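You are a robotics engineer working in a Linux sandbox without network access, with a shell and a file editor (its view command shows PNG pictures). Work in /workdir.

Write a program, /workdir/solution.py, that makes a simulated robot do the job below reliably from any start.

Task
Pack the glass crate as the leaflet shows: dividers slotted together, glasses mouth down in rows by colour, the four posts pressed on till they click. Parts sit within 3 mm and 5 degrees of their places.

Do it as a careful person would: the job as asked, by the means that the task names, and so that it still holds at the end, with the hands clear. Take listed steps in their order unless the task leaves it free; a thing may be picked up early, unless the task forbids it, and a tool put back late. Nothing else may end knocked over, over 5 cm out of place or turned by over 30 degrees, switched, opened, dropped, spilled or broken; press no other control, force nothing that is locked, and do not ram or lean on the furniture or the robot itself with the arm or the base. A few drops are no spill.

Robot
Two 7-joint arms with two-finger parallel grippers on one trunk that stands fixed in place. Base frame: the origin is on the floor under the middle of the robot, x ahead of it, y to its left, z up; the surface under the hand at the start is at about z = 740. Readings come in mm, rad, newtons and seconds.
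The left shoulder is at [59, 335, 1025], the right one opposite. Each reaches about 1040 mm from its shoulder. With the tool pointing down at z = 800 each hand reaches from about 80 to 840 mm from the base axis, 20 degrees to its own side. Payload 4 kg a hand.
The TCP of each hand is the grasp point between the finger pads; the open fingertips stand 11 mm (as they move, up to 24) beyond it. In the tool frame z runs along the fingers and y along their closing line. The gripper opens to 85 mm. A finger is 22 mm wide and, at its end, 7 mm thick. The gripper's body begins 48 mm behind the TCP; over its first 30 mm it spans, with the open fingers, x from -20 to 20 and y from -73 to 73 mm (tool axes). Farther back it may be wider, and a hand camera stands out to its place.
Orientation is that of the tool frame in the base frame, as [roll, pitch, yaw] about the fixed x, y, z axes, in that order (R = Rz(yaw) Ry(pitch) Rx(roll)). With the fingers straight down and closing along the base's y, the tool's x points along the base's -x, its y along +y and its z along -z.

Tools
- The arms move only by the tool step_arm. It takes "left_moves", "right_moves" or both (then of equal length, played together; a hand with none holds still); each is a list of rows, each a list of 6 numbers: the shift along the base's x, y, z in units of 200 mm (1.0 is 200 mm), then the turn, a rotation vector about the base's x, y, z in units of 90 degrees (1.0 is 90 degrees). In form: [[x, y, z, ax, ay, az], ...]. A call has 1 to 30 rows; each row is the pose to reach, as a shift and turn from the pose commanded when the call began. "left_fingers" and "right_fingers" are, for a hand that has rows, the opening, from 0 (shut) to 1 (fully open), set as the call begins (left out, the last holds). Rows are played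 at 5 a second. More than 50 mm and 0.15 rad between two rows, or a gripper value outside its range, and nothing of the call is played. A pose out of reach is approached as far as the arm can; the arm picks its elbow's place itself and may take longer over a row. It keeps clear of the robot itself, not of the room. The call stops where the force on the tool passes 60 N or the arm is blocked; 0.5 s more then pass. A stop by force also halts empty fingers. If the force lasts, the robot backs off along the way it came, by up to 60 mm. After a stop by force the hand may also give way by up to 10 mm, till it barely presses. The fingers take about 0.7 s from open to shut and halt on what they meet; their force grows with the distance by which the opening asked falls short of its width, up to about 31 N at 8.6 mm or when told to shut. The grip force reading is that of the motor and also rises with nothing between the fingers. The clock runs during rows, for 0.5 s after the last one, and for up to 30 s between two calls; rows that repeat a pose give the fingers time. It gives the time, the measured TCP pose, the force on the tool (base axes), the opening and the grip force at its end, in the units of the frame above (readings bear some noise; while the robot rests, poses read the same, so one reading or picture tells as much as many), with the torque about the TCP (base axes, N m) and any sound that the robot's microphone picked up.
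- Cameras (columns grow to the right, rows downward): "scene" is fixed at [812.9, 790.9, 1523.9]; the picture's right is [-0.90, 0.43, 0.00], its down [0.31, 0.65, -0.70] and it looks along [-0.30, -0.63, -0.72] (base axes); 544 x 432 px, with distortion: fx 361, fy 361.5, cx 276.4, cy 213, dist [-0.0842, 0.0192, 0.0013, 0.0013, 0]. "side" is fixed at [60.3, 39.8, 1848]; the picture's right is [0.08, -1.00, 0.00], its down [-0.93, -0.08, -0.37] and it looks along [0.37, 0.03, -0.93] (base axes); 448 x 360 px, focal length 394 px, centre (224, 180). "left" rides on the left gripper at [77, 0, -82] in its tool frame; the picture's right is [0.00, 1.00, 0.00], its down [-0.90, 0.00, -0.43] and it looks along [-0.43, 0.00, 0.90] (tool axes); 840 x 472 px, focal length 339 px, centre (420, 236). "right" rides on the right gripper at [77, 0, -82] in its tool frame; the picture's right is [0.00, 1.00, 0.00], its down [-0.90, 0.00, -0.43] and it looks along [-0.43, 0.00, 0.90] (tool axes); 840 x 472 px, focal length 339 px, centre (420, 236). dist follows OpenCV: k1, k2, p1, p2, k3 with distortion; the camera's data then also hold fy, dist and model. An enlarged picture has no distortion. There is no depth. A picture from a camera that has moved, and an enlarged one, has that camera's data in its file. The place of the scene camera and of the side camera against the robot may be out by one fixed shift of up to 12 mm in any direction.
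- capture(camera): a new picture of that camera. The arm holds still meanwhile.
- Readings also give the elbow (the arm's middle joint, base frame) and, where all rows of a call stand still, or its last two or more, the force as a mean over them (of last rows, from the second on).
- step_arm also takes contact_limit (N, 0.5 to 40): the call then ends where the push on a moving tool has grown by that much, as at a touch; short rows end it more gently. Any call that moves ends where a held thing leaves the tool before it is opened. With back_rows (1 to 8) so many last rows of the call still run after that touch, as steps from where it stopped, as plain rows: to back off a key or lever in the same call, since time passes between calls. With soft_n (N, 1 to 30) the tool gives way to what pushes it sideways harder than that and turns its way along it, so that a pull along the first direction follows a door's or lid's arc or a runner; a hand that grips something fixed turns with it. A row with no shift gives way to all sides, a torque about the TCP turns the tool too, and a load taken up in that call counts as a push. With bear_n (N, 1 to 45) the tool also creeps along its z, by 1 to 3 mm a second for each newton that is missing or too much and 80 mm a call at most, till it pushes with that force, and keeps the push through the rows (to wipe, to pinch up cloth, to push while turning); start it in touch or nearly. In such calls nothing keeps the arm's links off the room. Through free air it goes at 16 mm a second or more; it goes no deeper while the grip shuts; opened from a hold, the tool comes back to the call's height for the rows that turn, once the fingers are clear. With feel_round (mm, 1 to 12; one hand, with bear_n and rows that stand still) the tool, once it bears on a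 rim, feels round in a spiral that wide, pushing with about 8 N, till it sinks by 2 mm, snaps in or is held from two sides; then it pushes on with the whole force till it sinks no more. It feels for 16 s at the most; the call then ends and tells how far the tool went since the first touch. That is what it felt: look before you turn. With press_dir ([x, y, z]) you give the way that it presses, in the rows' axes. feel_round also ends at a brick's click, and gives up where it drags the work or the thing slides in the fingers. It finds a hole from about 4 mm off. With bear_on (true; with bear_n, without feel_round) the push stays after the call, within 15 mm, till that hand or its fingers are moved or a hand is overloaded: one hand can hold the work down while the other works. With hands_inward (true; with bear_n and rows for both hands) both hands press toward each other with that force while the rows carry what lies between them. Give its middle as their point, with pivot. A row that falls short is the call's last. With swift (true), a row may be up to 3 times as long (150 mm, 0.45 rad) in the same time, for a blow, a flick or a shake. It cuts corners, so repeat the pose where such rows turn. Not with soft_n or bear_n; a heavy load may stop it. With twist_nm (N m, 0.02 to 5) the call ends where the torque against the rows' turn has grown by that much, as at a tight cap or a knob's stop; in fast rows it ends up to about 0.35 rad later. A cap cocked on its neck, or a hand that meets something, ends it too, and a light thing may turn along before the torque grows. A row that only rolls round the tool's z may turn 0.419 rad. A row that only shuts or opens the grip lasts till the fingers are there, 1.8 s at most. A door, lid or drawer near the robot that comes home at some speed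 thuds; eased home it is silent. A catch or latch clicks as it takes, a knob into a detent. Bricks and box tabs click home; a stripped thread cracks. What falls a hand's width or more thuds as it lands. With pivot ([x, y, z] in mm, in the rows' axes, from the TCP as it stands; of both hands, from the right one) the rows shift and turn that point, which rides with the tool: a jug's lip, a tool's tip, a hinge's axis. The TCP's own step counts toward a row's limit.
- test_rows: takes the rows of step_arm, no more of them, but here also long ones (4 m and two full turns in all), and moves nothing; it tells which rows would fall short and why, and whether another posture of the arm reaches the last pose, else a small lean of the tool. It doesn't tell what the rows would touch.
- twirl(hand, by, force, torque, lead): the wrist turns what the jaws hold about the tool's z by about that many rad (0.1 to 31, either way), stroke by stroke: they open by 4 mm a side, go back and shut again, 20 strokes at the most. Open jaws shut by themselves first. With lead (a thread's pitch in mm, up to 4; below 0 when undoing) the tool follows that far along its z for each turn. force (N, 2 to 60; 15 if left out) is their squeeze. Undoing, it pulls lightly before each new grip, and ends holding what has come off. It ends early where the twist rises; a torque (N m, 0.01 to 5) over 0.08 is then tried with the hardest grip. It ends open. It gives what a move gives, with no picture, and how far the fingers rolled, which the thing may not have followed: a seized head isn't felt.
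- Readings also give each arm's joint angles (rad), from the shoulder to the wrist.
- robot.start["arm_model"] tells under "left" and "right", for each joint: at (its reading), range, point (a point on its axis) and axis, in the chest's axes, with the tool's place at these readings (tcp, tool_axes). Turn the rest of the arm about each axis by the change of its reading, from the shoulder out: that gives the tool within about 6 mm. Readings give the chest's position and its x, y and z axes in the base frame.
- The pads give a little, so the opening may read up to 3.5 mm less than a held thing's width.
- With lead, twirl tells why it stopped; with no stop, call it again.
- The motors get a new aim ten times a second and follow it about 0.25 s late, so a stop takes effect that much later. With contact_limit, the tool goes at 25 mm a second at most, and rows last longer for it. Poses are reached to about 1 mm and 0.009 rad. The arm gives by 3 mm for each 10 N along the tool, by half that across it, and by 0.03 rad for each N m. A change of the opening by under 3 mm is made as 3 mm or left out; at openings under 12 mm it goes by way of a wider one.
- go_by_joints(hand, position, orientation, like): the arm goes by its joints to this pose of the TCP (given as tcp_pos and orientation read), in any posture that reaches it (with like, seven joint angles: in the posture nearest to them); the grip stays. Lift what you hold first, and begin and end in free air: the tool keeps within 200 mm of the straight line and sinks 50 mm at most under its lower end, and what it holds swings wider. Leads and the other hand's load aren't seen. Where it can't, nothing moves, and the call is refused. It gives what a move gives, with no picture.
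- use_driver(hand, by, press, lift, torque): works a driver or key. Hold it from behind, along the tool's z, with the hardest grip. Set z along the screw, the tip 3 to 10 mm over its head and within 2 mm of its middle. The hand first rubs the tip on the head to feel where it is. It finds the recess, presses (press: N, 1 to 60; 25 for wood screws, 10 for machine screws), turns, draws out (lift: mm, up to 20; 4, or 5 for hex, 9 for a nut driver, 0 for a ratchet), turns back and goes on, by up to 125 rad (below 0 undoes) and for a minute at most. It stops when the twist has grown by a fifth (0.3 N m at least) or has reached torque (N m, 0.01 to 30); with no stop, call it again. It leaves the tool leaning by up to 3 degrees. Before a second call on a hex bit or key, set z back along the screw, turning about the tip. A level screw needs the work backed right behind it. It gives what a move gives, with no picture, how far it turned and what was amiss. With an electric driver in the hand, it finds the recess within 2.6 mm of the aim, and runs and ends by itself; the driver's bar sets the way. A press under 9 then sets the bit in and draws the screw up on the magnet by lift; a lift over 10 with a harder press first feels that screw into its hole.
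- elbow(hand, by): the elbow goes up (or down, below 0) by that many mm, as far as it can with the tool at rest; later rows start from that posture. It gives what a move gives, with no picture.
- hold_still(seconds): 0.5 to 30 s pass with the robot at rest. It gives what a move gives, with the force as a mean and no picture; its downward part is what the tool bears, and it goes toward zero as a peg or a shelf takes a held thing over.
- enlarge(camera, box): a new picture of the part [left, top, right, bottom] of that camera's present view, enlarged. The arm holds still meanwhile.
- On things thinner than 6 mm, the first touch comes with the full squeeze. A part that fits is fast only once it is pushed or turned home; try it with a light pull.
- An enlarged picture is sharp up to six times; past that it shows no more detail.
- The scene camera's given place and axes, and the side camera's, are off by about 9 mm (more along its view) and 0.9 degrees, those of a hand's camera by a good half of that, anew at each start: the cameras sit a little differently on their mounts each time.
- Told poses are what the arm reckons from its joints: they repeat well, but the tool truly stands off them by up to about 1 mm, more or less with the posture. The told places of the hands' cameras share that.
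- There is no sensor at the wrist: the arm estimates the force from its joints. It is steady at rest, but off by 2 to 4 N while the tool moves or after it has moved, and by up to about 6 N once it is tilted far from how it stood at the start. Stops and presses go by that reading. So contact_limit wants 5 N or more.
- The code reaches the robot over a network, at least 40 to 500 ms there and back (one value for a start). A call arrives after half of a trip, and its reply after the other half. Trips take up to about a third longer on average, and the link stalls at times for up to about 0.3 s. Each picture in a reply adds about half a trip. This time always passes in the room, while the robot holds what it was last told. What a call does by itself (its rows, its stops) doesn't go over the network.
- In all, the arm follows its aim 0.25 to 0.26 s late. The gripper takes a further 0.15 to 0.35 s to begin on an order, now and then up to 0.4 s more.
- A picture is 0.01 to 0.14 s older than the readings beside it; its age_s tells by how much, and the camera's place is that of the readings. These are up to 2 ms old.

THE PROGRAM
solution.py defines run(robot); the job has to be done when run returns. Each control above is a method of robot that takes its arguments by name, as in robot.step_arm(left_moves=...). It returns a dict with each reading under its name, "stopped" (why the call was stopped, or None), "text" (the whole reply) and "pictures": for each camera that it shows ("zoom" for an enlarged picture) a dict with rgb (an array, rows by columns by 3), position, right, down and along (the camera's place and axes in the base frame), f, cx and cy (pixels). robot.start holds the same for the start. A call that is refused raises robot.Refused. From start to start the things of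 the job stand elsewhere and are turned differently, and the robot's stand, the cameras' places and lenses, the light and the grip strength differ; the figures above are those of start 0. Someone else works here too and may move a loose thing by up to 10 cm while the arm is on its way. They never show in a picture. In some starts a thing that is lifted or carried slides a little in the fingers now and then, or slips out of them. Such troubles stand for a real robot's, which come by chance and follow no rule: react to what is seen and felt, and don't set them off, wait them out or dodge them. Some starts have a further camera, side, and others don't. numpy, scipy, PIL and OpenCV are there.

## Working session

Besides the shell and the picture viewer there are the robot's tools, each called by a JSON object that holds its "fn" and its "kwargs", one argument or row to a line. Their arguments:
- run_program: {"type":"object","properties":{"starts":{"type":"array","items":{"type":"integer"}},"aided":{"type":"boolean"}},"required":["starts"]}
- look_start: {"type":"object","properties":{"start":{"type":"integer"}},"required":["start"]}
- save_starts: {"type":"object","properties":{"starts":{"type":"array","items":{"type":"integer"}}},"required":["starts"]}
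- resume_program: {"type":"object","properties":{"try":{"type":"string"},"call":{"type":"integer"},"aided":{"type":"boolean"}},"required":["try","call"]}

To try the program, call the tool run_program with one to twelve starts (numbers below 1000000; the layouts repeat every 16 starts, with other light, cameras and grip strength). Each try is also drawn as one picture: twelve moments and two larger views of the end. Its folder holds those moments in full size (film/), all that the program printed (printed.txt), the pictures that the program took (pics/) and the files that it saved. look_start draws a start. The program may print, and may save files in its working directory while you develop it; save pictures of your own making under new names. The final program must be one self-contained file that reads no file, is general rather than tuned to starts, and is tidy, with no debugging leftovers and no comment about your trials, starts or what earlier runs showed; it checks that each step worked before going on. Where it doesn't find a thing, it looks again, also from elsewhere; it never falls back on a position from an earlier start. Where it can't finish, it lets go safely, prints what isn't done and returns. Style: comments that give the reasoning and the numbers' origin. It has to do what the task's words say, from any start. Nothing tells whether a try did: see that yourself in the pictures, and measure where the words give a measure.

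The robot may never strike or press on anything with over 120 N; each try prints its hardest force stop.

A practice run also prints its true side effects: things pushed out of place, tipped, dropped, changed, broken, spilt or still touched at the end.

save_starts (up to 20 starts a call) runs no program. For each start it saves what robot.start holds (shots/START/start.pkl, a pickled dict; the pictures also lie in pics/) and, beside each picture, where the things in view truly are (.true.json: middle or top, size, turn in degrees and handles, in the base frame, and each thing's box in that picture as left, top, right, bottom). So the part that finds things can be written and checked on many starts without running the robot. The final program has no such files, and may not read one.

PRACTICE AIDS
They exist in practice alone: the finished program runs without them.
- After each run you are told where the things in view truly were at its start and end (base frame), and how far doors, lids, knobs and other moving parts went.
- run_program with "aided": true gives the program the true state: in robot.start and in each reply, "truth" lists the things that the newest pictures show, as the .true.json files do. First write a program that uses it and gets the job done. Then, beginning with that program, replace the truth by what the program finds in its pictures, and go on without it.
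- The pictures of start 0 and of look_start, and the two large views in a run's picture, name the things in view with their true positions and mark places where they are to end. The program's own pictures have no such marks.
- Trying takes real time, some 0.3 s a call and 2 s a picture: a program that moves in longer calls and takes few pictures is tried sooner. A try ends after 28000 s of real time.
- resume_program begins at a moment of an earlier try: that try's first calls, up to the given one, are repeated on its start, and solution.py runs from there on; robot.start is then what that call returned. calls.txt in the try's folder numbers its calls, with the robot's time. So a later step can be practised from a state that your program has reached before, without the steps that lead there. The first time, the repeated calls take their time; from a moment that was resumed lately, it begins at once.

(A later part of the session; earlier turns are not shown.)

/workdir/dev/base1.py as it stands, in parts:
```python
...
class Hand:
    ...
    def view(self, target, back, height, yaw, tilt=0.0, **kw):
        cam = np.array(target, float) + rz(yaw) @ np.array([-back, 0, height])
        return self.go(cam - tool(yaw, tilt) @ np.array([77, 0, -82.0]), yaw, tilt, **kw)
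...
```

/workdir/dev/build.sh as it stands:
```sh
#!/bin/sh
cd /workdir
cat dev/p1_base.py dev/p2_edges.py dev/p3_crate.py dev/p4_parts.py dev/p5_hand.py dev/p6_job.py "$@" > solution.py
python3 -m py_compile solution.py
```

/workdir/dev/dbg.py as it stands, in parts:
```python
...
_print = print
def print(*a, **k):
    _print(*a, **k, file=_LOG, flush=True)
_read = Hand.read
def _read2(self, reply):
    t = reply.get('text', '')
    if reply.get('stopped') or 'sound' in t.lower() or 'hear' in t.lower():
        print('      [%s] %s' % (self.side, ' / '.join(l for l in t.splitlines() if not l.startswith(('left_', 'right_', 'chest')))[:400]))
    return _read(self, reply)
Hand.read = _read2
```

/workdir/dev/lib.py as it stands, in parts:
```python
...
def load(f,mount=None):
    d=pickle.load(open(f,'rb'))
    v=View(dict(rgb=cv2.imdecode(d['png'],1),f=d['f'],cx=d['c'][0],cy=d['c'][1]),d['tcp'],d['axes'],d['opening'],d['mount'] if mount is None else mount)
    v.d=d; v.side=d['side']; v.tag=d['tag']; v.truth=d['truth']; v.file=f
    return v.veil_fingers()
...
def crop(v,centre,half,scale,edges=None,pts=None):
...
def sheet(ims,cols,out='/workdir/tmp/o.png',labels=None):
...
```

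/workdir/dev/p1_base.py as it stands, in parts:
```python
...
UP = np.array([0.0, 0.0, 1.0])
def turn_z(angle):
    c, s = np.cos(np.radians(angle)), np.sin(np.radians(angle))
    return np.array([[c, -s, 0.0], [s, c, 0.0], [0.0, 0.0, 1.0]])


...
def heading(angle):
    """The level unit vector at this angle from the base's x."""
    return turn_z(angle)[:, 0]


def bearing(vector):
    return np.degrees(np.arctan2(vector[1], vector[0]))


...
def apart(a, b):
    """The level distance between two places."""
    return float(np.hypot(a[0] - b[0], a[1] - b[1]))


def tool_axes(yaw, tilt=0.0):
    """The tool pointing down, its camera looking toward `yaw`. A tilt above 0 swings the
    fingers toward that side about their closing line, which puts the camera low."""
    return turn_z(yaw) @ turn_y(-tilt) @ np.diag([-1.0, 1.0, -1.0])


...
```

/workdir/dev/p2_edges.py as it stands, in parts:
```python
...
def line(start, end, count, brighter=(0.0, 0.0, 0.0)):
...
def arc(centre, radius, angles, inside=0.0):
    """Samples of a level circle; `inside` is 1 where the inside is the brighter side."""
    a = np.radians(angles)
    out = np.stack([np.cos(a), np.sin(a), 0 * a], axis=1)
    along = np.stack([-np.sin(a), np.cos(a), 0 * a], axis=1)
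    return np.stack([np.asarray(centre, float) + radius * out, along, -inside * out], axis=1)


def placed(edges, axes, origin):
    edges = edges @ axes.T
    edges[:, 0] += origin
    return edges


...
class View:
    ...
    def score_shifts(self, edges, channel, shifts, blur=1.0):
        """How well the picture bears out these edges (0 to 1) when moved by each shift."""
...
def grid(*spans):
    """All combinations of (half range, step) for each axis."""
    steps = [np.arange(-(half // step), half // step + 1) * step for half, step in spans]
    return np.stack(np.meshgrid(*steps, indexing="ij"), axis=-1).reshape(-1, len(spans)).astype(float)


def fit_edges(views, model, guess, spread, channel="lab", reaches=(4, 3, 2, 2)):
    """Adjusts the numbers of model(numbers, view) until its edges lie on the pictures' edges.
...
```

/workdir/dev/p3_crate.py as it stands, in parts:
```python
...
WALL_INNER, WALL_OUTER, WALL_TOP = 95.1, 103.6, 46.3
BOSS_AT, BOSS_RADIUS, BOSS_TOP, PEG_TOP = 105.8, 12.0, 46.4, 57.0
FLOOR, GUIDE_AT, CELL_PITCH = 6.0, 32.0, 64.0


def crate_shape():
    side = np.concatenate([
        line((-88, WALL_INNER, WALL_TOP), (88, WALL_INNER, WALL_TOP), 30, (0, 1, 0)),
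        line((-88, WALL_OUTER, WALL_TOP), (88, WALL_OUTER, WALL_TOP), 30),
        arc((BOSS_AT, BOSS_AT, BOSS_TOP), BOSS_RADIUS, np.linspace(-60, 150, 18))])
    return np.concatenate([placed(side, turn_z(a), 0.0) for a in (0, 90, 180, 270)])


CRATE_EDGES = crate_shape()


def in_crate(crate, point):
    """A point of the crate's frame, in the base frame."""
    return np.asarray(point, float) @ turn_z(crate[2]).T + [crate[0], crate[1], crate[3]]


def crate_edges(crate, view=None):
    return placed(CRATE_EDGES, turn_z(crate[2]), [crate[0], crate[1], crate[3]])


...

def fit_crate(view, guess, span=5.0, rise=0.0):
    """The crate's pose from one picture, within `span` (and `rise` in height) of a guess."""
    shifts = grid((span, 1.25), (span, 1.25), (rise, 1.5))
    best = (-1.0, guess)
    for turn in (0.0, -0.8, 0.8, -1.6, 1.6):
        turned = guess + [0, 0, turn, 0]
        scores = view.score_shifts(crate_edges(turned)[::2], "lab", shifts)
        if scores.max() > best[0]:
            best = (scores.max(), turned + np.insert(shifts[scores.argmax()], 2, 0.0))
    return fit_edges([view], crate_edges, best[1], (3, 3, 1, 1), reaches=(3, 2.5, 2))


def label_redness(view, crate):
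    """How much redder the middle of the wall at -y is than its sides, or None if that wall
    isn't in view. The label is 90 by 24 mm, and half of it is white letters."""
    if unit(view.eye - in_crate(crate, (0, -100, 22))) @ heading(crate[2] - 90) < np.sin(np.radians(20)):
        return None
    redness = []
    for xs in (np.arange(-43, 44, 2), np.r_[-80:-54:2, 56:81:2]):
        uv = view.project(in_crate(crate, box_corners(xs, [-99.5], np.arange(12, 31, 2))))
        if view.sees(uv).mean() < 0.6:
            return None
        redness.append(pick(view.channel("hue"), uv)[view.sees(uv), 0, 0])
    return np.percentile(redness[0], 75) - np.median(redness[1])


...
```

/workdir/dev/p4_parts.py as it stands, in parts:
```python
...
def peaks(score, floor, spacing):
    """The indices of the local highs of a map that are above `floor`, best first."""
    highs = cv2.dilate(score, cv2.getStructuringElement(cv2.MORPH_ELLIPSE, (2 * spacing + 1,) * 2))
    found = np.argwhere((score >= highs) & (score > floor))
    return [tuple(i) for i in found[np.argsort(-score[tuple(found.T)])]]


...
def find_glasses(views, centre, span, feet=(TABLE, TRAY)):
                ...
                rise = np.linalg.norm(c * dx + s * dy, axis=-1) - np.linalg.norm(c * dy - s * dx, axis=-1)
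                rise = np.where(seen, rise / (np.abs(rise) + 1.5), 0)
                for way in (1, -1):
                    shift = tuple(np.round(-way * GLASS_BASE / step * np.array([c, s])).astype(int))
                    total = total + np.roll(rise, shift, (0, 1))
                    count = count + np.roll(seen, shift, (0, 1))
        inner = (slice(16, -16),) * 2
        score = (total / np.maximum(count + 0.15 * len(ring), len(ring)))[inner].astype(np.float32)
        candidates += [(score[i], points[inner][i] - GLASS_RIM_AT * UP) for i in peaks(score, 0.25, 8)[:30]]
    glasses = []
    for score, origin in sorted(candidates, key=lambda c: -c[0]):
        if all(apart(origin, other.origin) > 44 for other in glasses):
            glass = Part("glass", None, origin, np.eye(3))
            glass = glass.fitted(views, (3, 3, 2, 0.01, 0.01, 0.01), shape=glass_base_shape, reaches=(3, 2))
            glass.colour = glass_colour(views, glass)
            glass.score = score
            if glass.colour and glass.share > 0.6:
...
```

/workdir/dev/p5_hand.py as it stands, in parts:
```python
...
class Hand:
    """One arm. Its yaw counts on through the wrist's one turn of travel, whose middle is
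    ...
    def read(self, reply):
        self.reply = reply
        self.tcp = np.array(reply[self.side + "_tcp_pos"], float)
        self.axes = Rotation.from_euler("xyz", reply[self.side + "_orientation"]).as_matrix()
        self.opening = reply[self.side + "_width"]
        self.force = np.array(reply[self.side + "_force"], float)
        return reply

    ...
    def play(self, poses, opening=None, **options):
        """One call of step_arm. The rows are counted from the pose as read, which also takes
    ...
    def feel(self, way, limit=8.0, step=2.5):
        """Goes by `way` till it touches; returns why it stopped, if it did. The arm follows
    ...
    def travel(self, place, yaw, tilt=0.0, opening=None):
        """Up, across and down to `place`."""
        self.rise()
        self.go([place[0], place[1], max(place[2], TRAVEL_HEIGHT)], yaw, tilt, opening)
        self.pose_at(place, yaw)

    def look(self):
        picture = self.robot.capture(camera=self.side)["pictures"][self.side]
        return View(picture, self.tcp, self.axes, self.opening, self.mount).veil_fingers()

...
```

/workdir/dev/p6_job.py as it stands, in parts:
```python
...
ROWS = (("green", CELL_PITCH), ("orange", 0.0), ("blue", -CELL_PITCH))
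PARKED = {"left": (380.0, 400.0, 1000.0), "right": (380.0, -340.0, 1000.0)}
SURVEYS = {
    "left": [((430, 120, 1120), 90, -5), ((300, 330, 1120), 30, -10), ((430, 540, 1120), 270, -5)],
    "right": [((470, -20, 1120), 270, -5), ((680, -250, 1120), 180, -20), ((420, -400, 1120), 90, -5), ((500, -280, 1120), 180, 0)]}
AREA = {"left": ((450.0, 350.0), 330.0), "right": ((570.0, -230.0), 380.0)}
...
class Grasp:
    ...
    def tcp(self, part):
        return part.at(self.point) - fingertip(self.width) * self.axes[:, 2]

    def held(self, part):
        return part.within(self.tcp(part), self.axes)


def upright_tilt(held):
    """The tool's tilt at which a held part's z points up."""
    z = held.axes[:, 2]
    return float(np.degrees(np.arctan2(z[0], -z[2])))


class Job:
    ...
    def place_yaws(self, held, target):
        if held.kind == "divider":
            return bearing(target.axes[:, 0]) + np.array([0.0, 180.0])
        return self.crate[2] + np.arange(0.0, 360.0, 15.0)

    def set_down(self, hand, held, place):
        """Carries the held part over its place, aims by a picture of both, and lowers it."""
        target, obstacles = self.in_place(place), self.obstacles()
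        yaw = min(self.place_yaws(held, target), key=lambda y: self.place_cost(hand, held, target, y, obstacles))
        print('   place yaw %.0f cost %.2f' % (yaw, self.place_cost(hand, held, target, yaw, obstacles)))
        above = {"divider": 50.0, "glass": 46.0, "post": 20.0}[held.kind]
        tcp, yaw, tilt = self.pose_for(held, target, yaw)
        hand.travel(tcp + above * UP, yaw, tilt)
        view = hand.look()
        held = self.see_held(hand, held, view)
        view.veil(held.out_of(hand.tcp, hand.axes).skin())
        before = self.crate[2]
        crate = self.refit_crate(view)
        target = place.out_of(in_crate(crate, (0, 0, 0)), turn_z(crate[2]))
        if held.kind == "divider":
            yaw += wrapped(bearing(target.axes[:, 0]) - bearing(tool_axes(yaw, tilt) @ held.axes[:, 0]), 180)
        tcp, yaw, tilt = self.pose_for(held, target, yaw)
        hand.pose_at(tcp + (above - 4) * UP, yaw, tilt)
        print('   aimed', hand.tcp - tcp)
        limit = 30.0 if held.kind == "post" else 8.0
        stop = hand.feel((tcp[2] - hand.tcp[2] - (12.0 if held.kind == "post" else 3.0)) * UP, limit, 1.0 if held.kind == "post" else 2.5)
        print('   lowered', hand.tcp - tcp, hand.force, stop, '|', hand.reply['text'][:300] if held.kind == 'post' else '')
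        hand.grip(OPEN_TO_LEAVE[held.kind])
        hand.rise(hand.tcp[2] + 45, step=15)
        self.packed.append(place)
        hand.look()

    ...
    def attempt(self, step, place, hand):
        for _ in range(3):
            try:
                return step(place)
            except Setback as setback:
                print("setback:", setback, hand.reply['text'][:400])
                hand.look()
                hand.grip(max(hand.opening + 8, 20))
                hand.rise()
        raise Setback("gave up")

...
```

View /workdir/runs/008_start0/film.png

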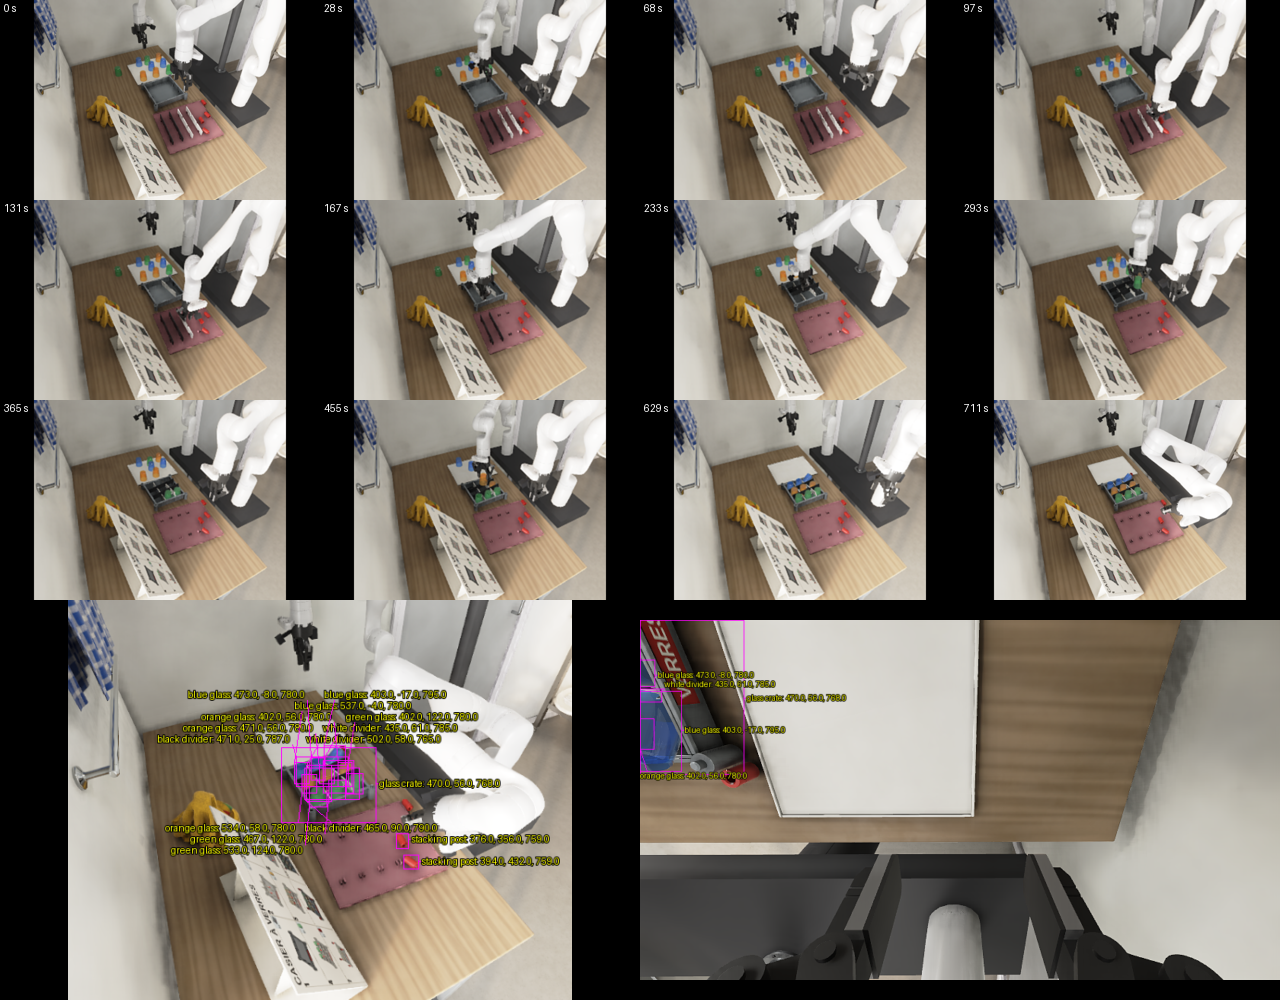

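```bash
cd /workdir && tail -n +151 runs/008_start0/log.txt | grep -v '^left_\|^right_\|^chest' | cut -c1-300; ls runs/008_start0/*.pkl | xargs -n1 basename | tr '\n' ' '; python3 - <<'EOF'
exec(open('/workdir/dev/lib.py').read())
F=sorted(glob.glob('runs/008_start0/w*set_down.pkl'))
ims=[]
for f in (F[0],F[8]):
    v=load(f); ims.append(crop(v,(420,236),(420,236),1.4,crate_edges(np.array([469.85,57.33,1.77,739.77]))))
sheet(ims,1)
EOF
```

```text
   aimed [-0.19 -0.65 42.45]
      [right] time_s: 571.2 / right joints allow a turn about the tool's z of: [4.189, -3.491] / stopped in row 19 (right hand): the force on the tool changed by as much as was asked; the commanded pose now lies on the row's line, as far along as the tool got
   lowered [-0.09 -0.55  1.85] [0.4 2.  0.1] stopped in row 19 (right hand): the force on the tool changed by as much as was asked; the commanded pose now lies on the row's line, as far along as the tool got | 
chose glass blue [ 339.89 -224.71  780.33] yaw 195 tilt 0 cost 2.61 t 574.7
   refind [0.66 0.05 0.71] 1.0 [ 340.55 -224.66  748.04]
   gripped 45.6 30.3 [-0.25 -0.24  0.39] [-0.3  1.5 -0.8]
   place yaw 227 cost 1.76
   held [-0.03  0.08 -0.21] tilt 0.7 0.77 w 45.6
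   crate [-0.06  0.46  0.02  0.9 ] 0.71
   aimed [ 0.09  0.15 42.29]
      [right] time_s: 607.2 / right joints allow a turn about the tool's z of: [3.84, -3.491] / stopped in row 19 (right hand): the force on the tool changed by as much as was asked; the commanded pose now lies on the row's line, as far along as the tool got
   lowered [0.19 0.45 1.09] [0.5 1.  0.4] stopped in row 19 (right hand): the force on the tool changed by as much as was asked; the commanded pose now lies on the row's line, as far along as the tool got | 
found post red [277.56 245.62 751.03] 0.81 lean 90
found post red [376.86 359.64 758.8 ] 0.74 lean 90
found post red [322.38 342.76 759.01] 0.71 lean 90
found post red [394.56 429.14 752.42] 0.63 lean 90
chose post red [277.56 245.62 751.03] yaw 88 tilt 40 cost 0.48 t 633.1
   refind [-0.72 -1.75 -0.03] 0.9 [277.27 259.86 751.01]
      [left] time_s: 650.1 / left joints allow a turn about the tool's z of: [2.793, -3.142] / stopped in row 9 (left hand): the force on the tool changed by as much as was asked; the commanded pose now lies on the row's line, as far along as the tool got
setback: the fingers met something: stopped in row 9 (left hand): the force on the tool changed by as much as was asked; the commanded pose now lies on the row's line, as far along as the tool got time_s: 650.1
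chose post red [322.38 342.76 759.01] yaw 98 tilt 40 cost 0.53 t 654.1
   refind [-0.61  0.87 -0.15] 0.85 [319.59 359.48 758.86]
   gripped 21.6 30.7 [-0.08 -0.02  0.1 ] [ 1.4 -0.2 -0.3]
   place yaw 47 cost 0.26
   held [ 0.48 -0.11 -0.53] tilt 1.1 0.59 w 21.6
   crate [ 0.24 -0.46 -0.05  0.16] 0.83
   aimed [-0.84 -0.95 17.55]
      [left] time_s: 687.4 / left joints allow a turn about the tool's z of: [2.269, -0.175] / stopped in row 26 (left hand): the force on the tool changed by as much as was asked; the commanded pose now lies on the row's line, as far along as the tool got
   lowered [-3.44 -7.35 -0.85] [-0.6  1.2 -1.8] stopped in row 26 (left hand): the force on the tool changed by as much as was asked; the commanded pose now lies on the row's line, as far along as the tool got | time_s: 687.4
chose post red [394.56 429.14 752.42] yaw -70 tilt 40 cost 1.22 t 690.9
setback: the left arm didn't get there (out of reach) time_s: 701.0
left hand out of reach, approached as far as the arm can: row 13 (row 13: joint 1, 6 at its end (
chose post red [394.56 429.14 752.42] yaw -70 tilt 40 cost 1.22 t 703.0
setback: the left arm didn't get there (out of reach) time_s: 704.7
left hand out of reach, approached as far as the arm can: row 1 (row 1: joint 1, 6 at its end (1 
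chose post red [394.56 429.14 752.42] yaw -70 tilt 40 cost 1.22 t 706.9
setback: the left arm didn't get there (out of reach) time_s: 708.5
left hand out of reach, approached as far as the arm can: row 1 (row 1: joint 1, 6 at its end (1 is
Not finished: gave up
w000_prepare.pkl w001_prepare.pkl w002_prepare.pkl w003_prepare.pkl w004_prepare.pkl w005_prepare.pkl w006_survey.pkl w007_survey.pkl w008_survey.pkl w009_take.pkl w010_set_down.pkl w011_set_down.pkl w012_take.pkl w013_set_down.pkl w014_set_down.pkl w015_take.pkl w016_set_down.pkl w017_set_down.pkl w018_take.pkl w019_set_down.pkl w020_set_down.pkl w021_survey.pkl w022_survey.pkl w023_survey.pkl w024_survey.pkl w025_take.pkl w026_attempt.pkl w027_take.pkl w028_set_down.pkl w029_set_down.pkl w030_take.pkl w031_set_down.pkl w032_set_down.pkl w033_survey.pkl w034_survey.pkl w035_survey.pkl w036_survey.pkl w037_take.pkl w038_set_down.pkl w039_set_down.pkl w040_take.pkl w041_set_down.pkl w042_set_down.pkl w043_take.pkl w044_set_down.pkl w045_set_down.pkl w046_take.pkl w047_set_down.pkl w048_set_down.pkl w049_take.pkl w050_set_down.pkl w051_set_down.pkl w052_take.pkl w053_set_down.pkl w054_set_down.pkl w055_take.pkl w056_set_down.pkl w057_set_down.pkl w058_survey.pkl w059_survey.pkl w060_survey.pkl w061_take.pkl w062_attempt.pkl w063_take.pkl w064_set_down.pkl w065_set_down.pkl w066_attempt.pkl w067_attempt.pkl w068_attempt.pkl 
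```

View /workdir/tmp/o.png

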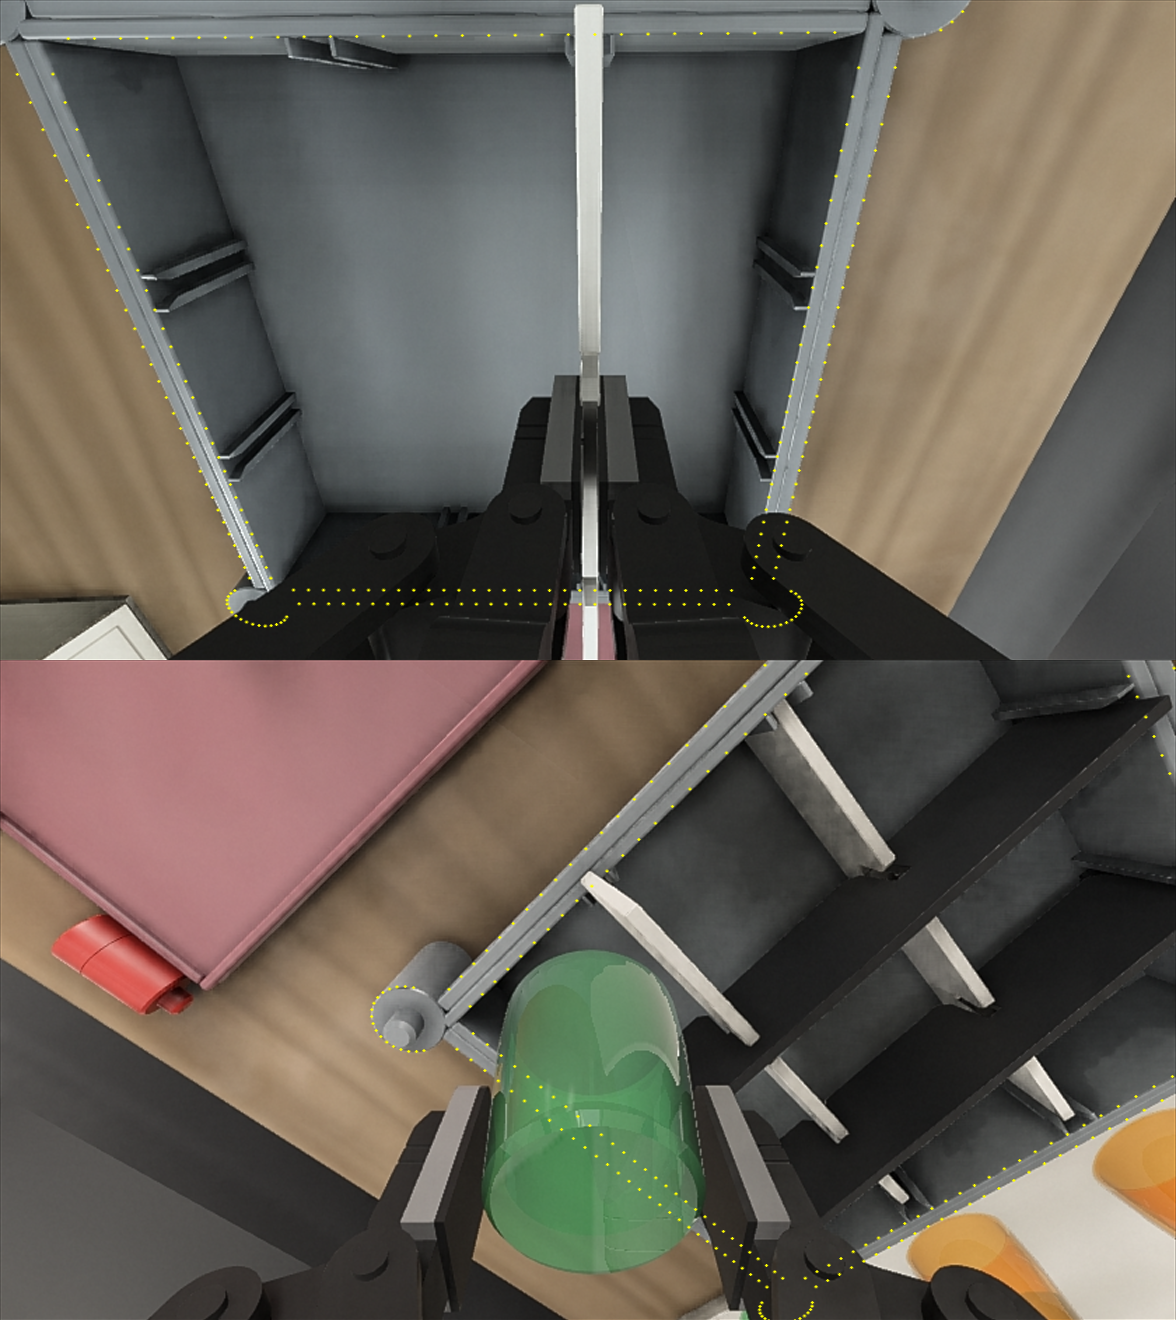

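```bash
cd /workdir && tail -32 runs/008_start0/log.txt | grep -v '^right_\|^chest' | cut -c1-400 | tail -8; tail -12 runs/008_start0/calls.txt | cut -c1-300; python3 - <<'EOF'
exec(open('/workdir/dev/lib.py').read())
d=pickle.load(open('shots/0/start.pkl','rb'))
for h in('left','right'):
    m=d['arm_model'][h]
    for k,j in m.items():
        if k=='joints':
            for q in j: print(h,q)
        else: print(h,k,j)
ims=[load(f'runs/008_start0/{f}.pkl').rgb for f in('w061_take','w063_take','w064_set_down','w065_set_down')]
sheet([cv2.resize(i,None,fx=0.75,fy=0.75,interpolation=cv2.INTER_AREA) for i in ims],2)
EOF
```

```text
left_force: [0.8, -2.4, -0.7]
left_wrist_torque: [0.31, 0.25, 0.05]
left_width: 31.6
left_grip_force: 0.0
left_joint angles: [-3.06, -1.103, -1.667, 1.866, -1.0, 2.046, 0.213]
left_elbow: [435.9, 287.1, 1208.9]
left hand out of reach, approached as far as the arm can: row 1 (row 1: joint 1, 6 at its end (1 is
Not finished: gave up
352 691.2 s capture
353 693.1 s step_arm
354 697.5 s step_arm
355 701.0 s step_arm
356 701.2 s capture
357 703.0 s step_arm
358 704.7 s step_arm
359 705.0 s capture
360 706.9 s step_arm
361 708.5 s step_arm
362 708.9 s capture
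363 710.5 s step_arm
left at [-0.19356, 0.35395, -0.48066, 1.63049, 0.17279, 1.20009, 2.81661]
left range [[-3.05433, 3.05433], [-2.19911, 2.19911], [-3.05433, 3.05433], [0.03491, 2.53073], [-3.05433, 3.05433], [-2.04204, 2.04204], [-3.05433, 3.05433]]
left point [[60.0, 330.0, -128.4], [59.0, 335.3, 0.0], [129.3, 355.6, 197.3], [199.2, 363.5, 395.7], [381.7, 295.5, 321.1], [475.2, 263.8, 282.7], [475.1, 263.7, 115.2]]
left axis [[0.0, 0.0, -1.0], [-0.1923, 0.9813, 0.0], [0.3401, 0.0667, 0.938], [0.255, 0.9536, -0.1602], [0.8832, -0.2972, -0.3627], [0.3189, 0.9478, 0.0], [-0.0005, 0.0002, -1.0]]
left slides [False, False, False, False, False, False, False]
left tcp [475.0, 263.7, -26.8]
left tool_axes [[-1.0, -0.0004, 0.0005], [-0.0004, 1.0, 0.0002], [-0.0005, 0.0002, -1.0]]
right at [-0.18274, 0.56566, -0.83287, 1.43187, 0.4208, 1.32802, 2.46894]
right range [[-3.05433, 3.05433], [-2.19911, 2.19911], [-3.05433, 3.05433], [0.03491, 2.53073], [-3.05433, 3.05433], [-2.04204, 2.04204], [-3.05433, 3.05433]]
right point [[60.0, -330.0, -128.4], [59.0, -335.3, 0.0], [168.8, -362.0, 177.6], [276.5, -377.6, 357.7], [431.6, -246.6, 310.2], [511.9, -182.4, 284.7], [511.9, -182.2, 117.3]]
right axis [[0.0, 0.0, 1.0], [0.1817, 0.9834, 0.0], [-0.5271, 0.0974, -0.8442], [-0.4919, 0.7751, 0.3966], [-0.7592, -0.6048, 0.2403], [-0.6231, 0.7821, 0.0], [-0.0001, -0.0001, 1.0]]
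right slides [False, False, False, False, False, False, False]
right tcp [511.9, -182.2, -24.8]
right tool_axes [[-1.0, -0.0001, -0.0001], [-0.0001, 1.0, 0.0001], [0.0001, 0.0001, -1.0]]
```

View /workdir/tmp/o.png

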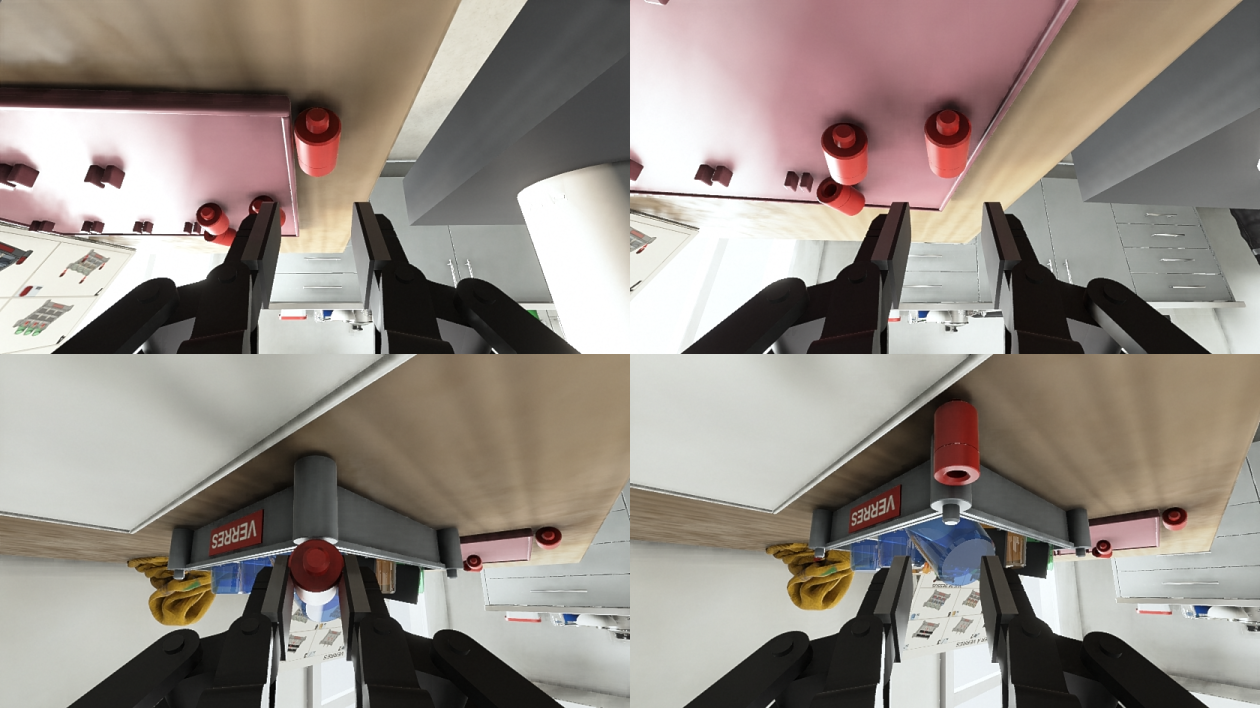

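```bash
cd /workdir && python3 - <<'EOF'
s=open('dev/p3_crate.py').read()
a=s.index('def crate_shape'); b=s.index('def in_crate')
s=s[:a]+'''def crate_shape():
    """The rim, the guide ribs beside each divider, and the corner bosses with their pegs."""
    corner = np.array([BOSS_AT, BOSS_AT, 0.0])
    side = [line((-88, y, WALL_TOP), (88, y, WALL_TOP), 30) for y in (WALL_INNER, WALL_OUTER)]
    side += [arc(corner + BOSS_TOP * UP, BOSS_RADIUS, np.linspace(-60, 150, 18)),
             arc(corner + PEG_TOP * UP, 3.3, np.arange(0, 360, 60))]
    for x in (-GUIDE_AT - 5.4, -GUIDE_AT + 5.4, GUIDE_AT - 5.4, GUIDE_AT + 5.4):
        side.append(line((x, WALL_INNER - 3.5, WALL_TOP), (x, WALL_INNER - 1.0, WALL_TOP), 3))
    return np.concatenate([placed(np.concatenate(side), turn_z(a), 0.0) for a in (0, 90, 180, 270)])


CRATE_EDGES = crate_shape()


'''+s[b:]
a=s.index('def fit_crate'); b=s.index('def label_redness')
s=s[:a]+'''def fit_crate(view, guess, span=6.0):
    """The crate's pose from one picture, within `span` of a guess. A groove halves the rim, so
    a fit 4 mm off can look fair: the guess stands unless the search finds clearly better."""
    shifts = grid((span, 1.0), (span, 1.0), (0, 1))
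    best = (-1.0, guess)
    for turn in (0.0, -0.8, 0.8, -1.6, 1.6):
        turned = guess + [0, 0, turn, 0]
        scores = view.score_shifts(crate_edges(turned), "lab", shifts)
        if scores.max() > best[0]:
            best = (scores.max(), turned + np.insert(shifts[scores.argmax()], 2, 0.0))
    near, far = (fit_edges([view], crate_edges, start, (2, 2, 1, 0.7), reaches=(3, 2.5, 2)) for start in (guess, best[1]))
    return far if far[1] > near[1] + 0.04 else near


'''+s[b:]
s=s.replace('FLOOR, GUIDE_AT, CELL_PITCH = 6.0','FLOOR, GUIDE_AT, CELL_PITCH = 6.7')
open('dev/p3_crate.py','w').write(s)
EOF
cat > dev/t_cr.py <<'EOF'
exec(open('/workdir/dev/lib.py').read())
F=sorted(glob.glob('runs/008_start0/w*set_down.pkl'))
c0=np.array([469.85,57.0,1.77,739.77])
for f in F[0:28:2]:
    v=load(f); out=[]
    c,q=fit_crate(v,c0)
    for d in((4.2,0),(-4.2,0),(0,4.2),(0,-4.2)):
        c1,q1=fit_edges([v],crate_edges,c+[*d,0,0],(2,2,1,.7),reaches=(3,2.5,2)); c2,q2=fit_crate(v,c+[*d,0,0])
        out.append('%.2f/%.1f'%(q1,apart(c2,c)))
    print(f[-18:],c-c0,round(q,2),out)
EOF
python3 dev/t_cr.py
```

```text
/w010_set_down.pkl [-0.06  0.2   0.03 -0.3 ] 0.94 ['0.49/0.0', '0.53/0.0', '0.65/0.0', '0.76/0.0']
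/w013_set_down.pkl [ 0.26  0.04 -0.04 -0.31] 0.91 ['0.51/0.0', '0.53/0.0', '0.73/0.0', '0.85/0.0']
/w016_set_down.pkl [0.13 0.2  0.04 0.  ] 0.8 ['0.75/0.0', '0.56/1.0', '0.50/1.3', '0.48/1.3']
/w019_set_down.pkl [-0.19  0.57  0.05 -0.22] 0.88 ['0.78/0.0', '0.80/0.0', '0.50/0.0', '0.53/0.0']
/w028_set_down.pkl [ 0.03  0.38 -0.01  0.21] 0.6 ['0.43/0.0', '0.42/0.5', '0.46/0.0', '0.52/0.0']
/w031_set_down.pkl [ 0.24 -0.56  0.11  0.16] 0.75 ['0.50/0.0', '0.46/0.0', '0.54/0.0', '0.50/0.0']
/w038_set_down.pkl [ 0.66 -0.49  0.11  0.44] 0.68 ['0.53/0.0', '0.51/0.1', '0.53/0.1', '0.54/0.1']
/w041_set_down.pkl [-0.02 -0.91  0.14  0.36] 0.79 ['0.52/0.1', '0.53/0.0', '0.48/0.0', '0.48/0.0']
/w044_set_down.pkl [ 0.16 -0.52  0.2   0.27] 0.8 ['0.48/0.0', '0.50/0.0', '0.44/0.0', '0.47/0.0']
/w047_set_down.pkl [ 0.02 -0.88  0.1   0.02] 0.77 ['0.51/0.0', '0.52/0.0', '0.48/0.0', '0.53/0.0']
/w050_set_down.pkl [ 0.65 -0.41  0.15  1.03] 0.81 ['0.54/0.1', '0.60/0.0', '0.54/0.1', '0.49/0.0']
/w053_set_down.pkl [ 0.43 -0.75  0.1   0.23] 0.79 ['0.48/0.0', '0.51/0.0', '0.49/0.0', '0.51/0.0']
/w056_set_down.pkl [ 0.56 -0.19  0.05  1.04] 0.71 ['0.59/0.0', '0.57/0.0', '0.47/0.0', '0.44/0.0']
/w064_set_down.pkl [ 0.26 -1.36  0.09  0.39] 0.61 ['0.50/1.0', '0.59/3.1', '0.53/1.1', '0.55/1.3']
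```

```bash
cd /workdir && python3 - <<'EOF'
s=open('dev/p6_job.py').read()
s=s.replace("np.arctan2(z[0], -z[2])","np.arctan2(-z[0], -z[2])")
s=s.replace('''    "left": [((430, 120, 1120), 90, -5), ((300, 330, 1120), 30, -10), ((430, 540, 1120), 270, -5)],
    "right": [((470, -20, 1120), 270, -5), ((680, -250, 1120), 180, -20), ((420, -400, 1120), 90, -5), ((500, -280, 1120), 180, 0)]}''',
'''    "left": [((500, 130, 1080), 110, -5), ((580, 340, 1080), 180, 5), ((500, 560, 1080), 250, -5)],
    "right": [((520, -20, 1100), 255, -5), ((740, -250, 1120), 180, -20), ((560, -280, 1100), 180, 0), ((520, -420, 1100), 105, -5)]}''')
s=s.replace('''PARKED = {"left": (380.0, 400.0, 1000.0), "right": (380.0, -340.0, 1000.0)}''','''PARKED = {"left": (460.0, 420.0, 950.0), "right": (480.0, -350.0, 950.0)}''')
s=s.replace('''        hand.travel(tcp + above * UP, yaw, tilt)
        view = hand.look()''','''        back = 35 * (UP * 0.7 - heading(yaw)) if held.kind == "divider" else 0.0
        hand.travel(tcp + above * UP + back, yaw, tilt)
        view = hand.look()''')
s=s.replace('''        limit = 30.0 if held.kind == "post" else 8.0
        stop = hand.feel((tcp[2] - hand.tcp[2] - (12.0 if held.kind == "post" else 3.0)) * UP, limit, 1.0 if held.kind == "post" else 2.5)
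        print('   lowered', hand.tcp - tcp, hand.force, stop, '|', hand.reply['text'][:300] if held.kind == 'post' else '')
''','''        stop = hand.feel((tcp[2] - hand.tcp[2] - 2.0) * UP, 8.0, 2.5 if held.kind != "post" else 1.5)
        print('   lowered', hand.tcp - tcp, hand.force, bool(stop))
        if held.kind == "post":
            for _ in range(8):
                axes = tool_axes(yaw, tilt)
                hand.play([(hand.tcp - k * UP, axes) for k in (1, 2, 2, 2)])
                print('   press', hand.tcp - tcp, hand.force, hand.opening)
                if hand.force[2] > 35:
                    break
            hand.play([(hand.tcp + k * UP, axes) for k in (2, 4, 6, 6)])
            print('   eased', hand.tcp - tcp, hand.force)
''')
s=s.replace('''print("setback:", setback, hand.reply['text'][:400])''','''print("setback:", setback)''')
s=s.replace('''        if held.kind == "divider":
            yaw +=''','''        if held.kind == "divider":
            yaw +=''')
open('dev/p6_job.py','w').write(s)
s=open('dev/p4_parts.py').read()
s=s.replace("peaks(score, 0.25, 8)[:30]","peaks(score, 0.45, 8)[:30]")
open('dev/p4_parts.py','w').write(s)
s=open('dev/dbg.py').read()
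a=s.index('_read = Hand.read')
s=s[:a]+'''_read = Hand.read
_JL = open('joints.txt', 'w')
def _read2(self, reply):
    t = reply.get('text', '')
    lines = [l for l in t.splitlines() if not l.startswith(('left_', 'right_', 'chest', 'time_s', 'left joints', 'right joints'))]
    lines = [l.replace('the force on the tool changed by as much as was asked; the commanded pose now lies on the row\\'s line, as far along as the tool got', 'touch') for l in lines]
    if lines and reply is not self.robot.start:
        print('      [%s %.0f] %s' % (self.side, reply['time_s'], ' / '.join(lines)[:300]))
    _read(self, reply)
    _print(reply['time_s'], self.side, self.tcp, 'yaw %.0f' % (bearing(self.axes[:, 1]) - 90), np.array(reply[self.side + '_joint angles']), np.array(reply[self.side + '_elbow']), self.force, self.opening, file=_JL, flush=True)
    return reply
Hand.read = _read2
'''
open('dev/dbg.py','w').write(s)
EOF
dev/build.sh dev/dbg.py
```

```text
(no output)
```

{"fn": "run_program", "kwargs": {
  "starts": [5,9],
  "aided": true
}}

```text
start 5: the program ran to its end; ended at 844 s after 440 calls; force stops 0; side effects: none; picture: runs/009_start5/film.png
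truly, at the start (base frame, mm): glass crate middle [417.0, 114.0, 768.0], turned -85.0 degrees; white divider middle [455.0, 414.0, 766.0], turned -91.0 degrees; black divider middle [565.0, 412.0, 766.0], turned -91.0 degrees; white divider middle [400.0, 415.0, 766.0], turned -91.0 degrees; black divider middle [510.0, 413.0, 766.0], turned -91.0 degrees; green glass middle [329.0, -84.0, 781.0], turned -139.0 degrees; green glass middle [439.0, -281.0, 781.0], turned -96.0 degrees; green glass middle [547.0, -203.0, 781.0], turned -96.0 degrees; orange glass middle [339.0, -271.0, 781.0], turned -96.0 degrees; orange glass middle [456.0, -106.0, 781.0], turned -96.0 degrees; orange glass middle [556.0, -116.0, 781.0], turned -96.0 degrees; blue glass middle [348.0, -183.0, 781.0], turned -96.0 degrees; blue glass middle [418.0, -185.0, 781.0], turned 176.0 degrees; blue glass middle [538.0, -291.0, 781.0], turned -96.0 degrees; stacking post middle [394.0, 575.0, 751.0], turned 73.0 degrees; stacking post middle [331.0, 446.0, 768.0], turned -91.0 degrees
truly, at the end (base frame, mm): glass crate middle [417.0, 114.0, 768.0], turned -85.0 degrees; white divider middle [420.0, 82.0, 765.0], turned -175.0 degrees; black divider middle [385.0, 111.0, 765.0], turned 95.0 degrees; white divider middle [415.0, 146.0, 765.0], turned -175.0 degrees; black divider middle [510.0, 413.0, 766.0], turned -91.0 degrees; green glass middle [481.0, 119.0, 780.0], turned -148.0 degrees; green glass middle [487.0, 55.0, 780.0], turned -150.0 degrees; green glass middle [476.0, 184.0, 780.0], turned -61.0 degrees; orange glass middle [423.0, 50.0, 780.0], turned 59.0 degrees; orange glass middle [411.0, 177.0, 780.0], turned -61.0 degrees; orange glass middle [417.0, 114.0,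 780.0], turned -75.0 degrees; blue glass middle [354.0, 109.0, 780.0], turned -91.0 degrees; blue glass middle [358.0, 44.0, 780.0], turned -167.0 degrees; blue glass middle [348.0, 172.0, 780.0], turned 44.0 degrees; stacking post middle [321.0, -1.0, 809.0], turned -62.0 degrees; stacking post middle [513.0, 229.0, 808.0], turned -133.0 degrees

start 9: the program ran to its end; ended at 726 s after 424 calls; force stops 0; side effects: none; picture: runs/009_start9/film.png
truly, at the start (base frame, mm): glass crate middle [522.0, 25.0, 768.0], turned -92.0 degrees; white divider middle [516.0, 305.0, 766.0], turned -93.0 degrees; black divider middle [626.0, 298.0, 766.0], turned -93.0 degrees; white divider middle [461.0, 308.0, 766.0], turned -93.0 degrees; black divider middle [571.0, 302.0, 766.0], turned -93.0 degrees; green glass middle [403.0, -173.0, 781.0], turned -34.0 degrees; green glass middle [490.0, -363.0, 781.0], turned -90.0 degrees; green glass middle [569.0, -268.0, 781.0], turned 89.0 degrees; orange glass middle [365.0, -360.0, 781.0], turned 91.0 degrees; orange glass middle [490.0, -187.0, 781.0], turned -90.0 degrees; orange glass middle [721.0, -176.0, 773.0], turned -70.0 degrees; blue glass middle [390.0, -275.0, 781.0], turned -90.0 degrees; blue glass middle [490.0, -275.0, 781.0], turned -90.0 degrees; blue glass middle [717.0, -268.0, 773.0], turned 111.0 degrees; stacking post middle [399.0, 533.0, 751.0], turned 114.0 degrees; stacking post middle [396.0, 322.0, 759.0], turned -14.0 degrees
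truly, at the end (base frame, mm): glass crate middle [522.0, 25.0, 768.0], turned -92.0 degrees; white divider middle [521.0, -7.0, 765.0], turned 178.0 degrees; black divider middle [555.0, 24.0, 765.0], turned 88.0 degrees; white divider middle [523.0, 57.0, 765.0], turned 178.0 degrees; black divider middle [490.0, 26.0, 765.0], turned -92.0 degrees; green glass middle [587.0, 22.0, 780.0], turned -35.0 degrees; green glass middle [588.0, 87.0, 780.0], turned -48.0 degrees; green glass middle [585.0, -40.0, 780.0], turned 27.0 degrees; orange glass middle [522.0, 26.0, 780.0], turned 135.0 degrees; orange glass middle [524.0, 89.0, 780.0], turned -47.0 degrees; orange glass middle [520.0, -39.0, 780.0], turned -131.0 degrees; blue glass middle [458.0, 27.0, 780.0], turned -77.0 degrees; blue glass middle [456.0, -38.0, 780.0], turned -62.0 degrees; blue glass middle [460.0, 91.0, 780.0], turned -116.0 degrees; stacking post middle [632.0, 128.0, 809.0], turned -169.0 degrees; stacking post middle [396.0, 324.0, 759.0], turned 72.0 degrees
```

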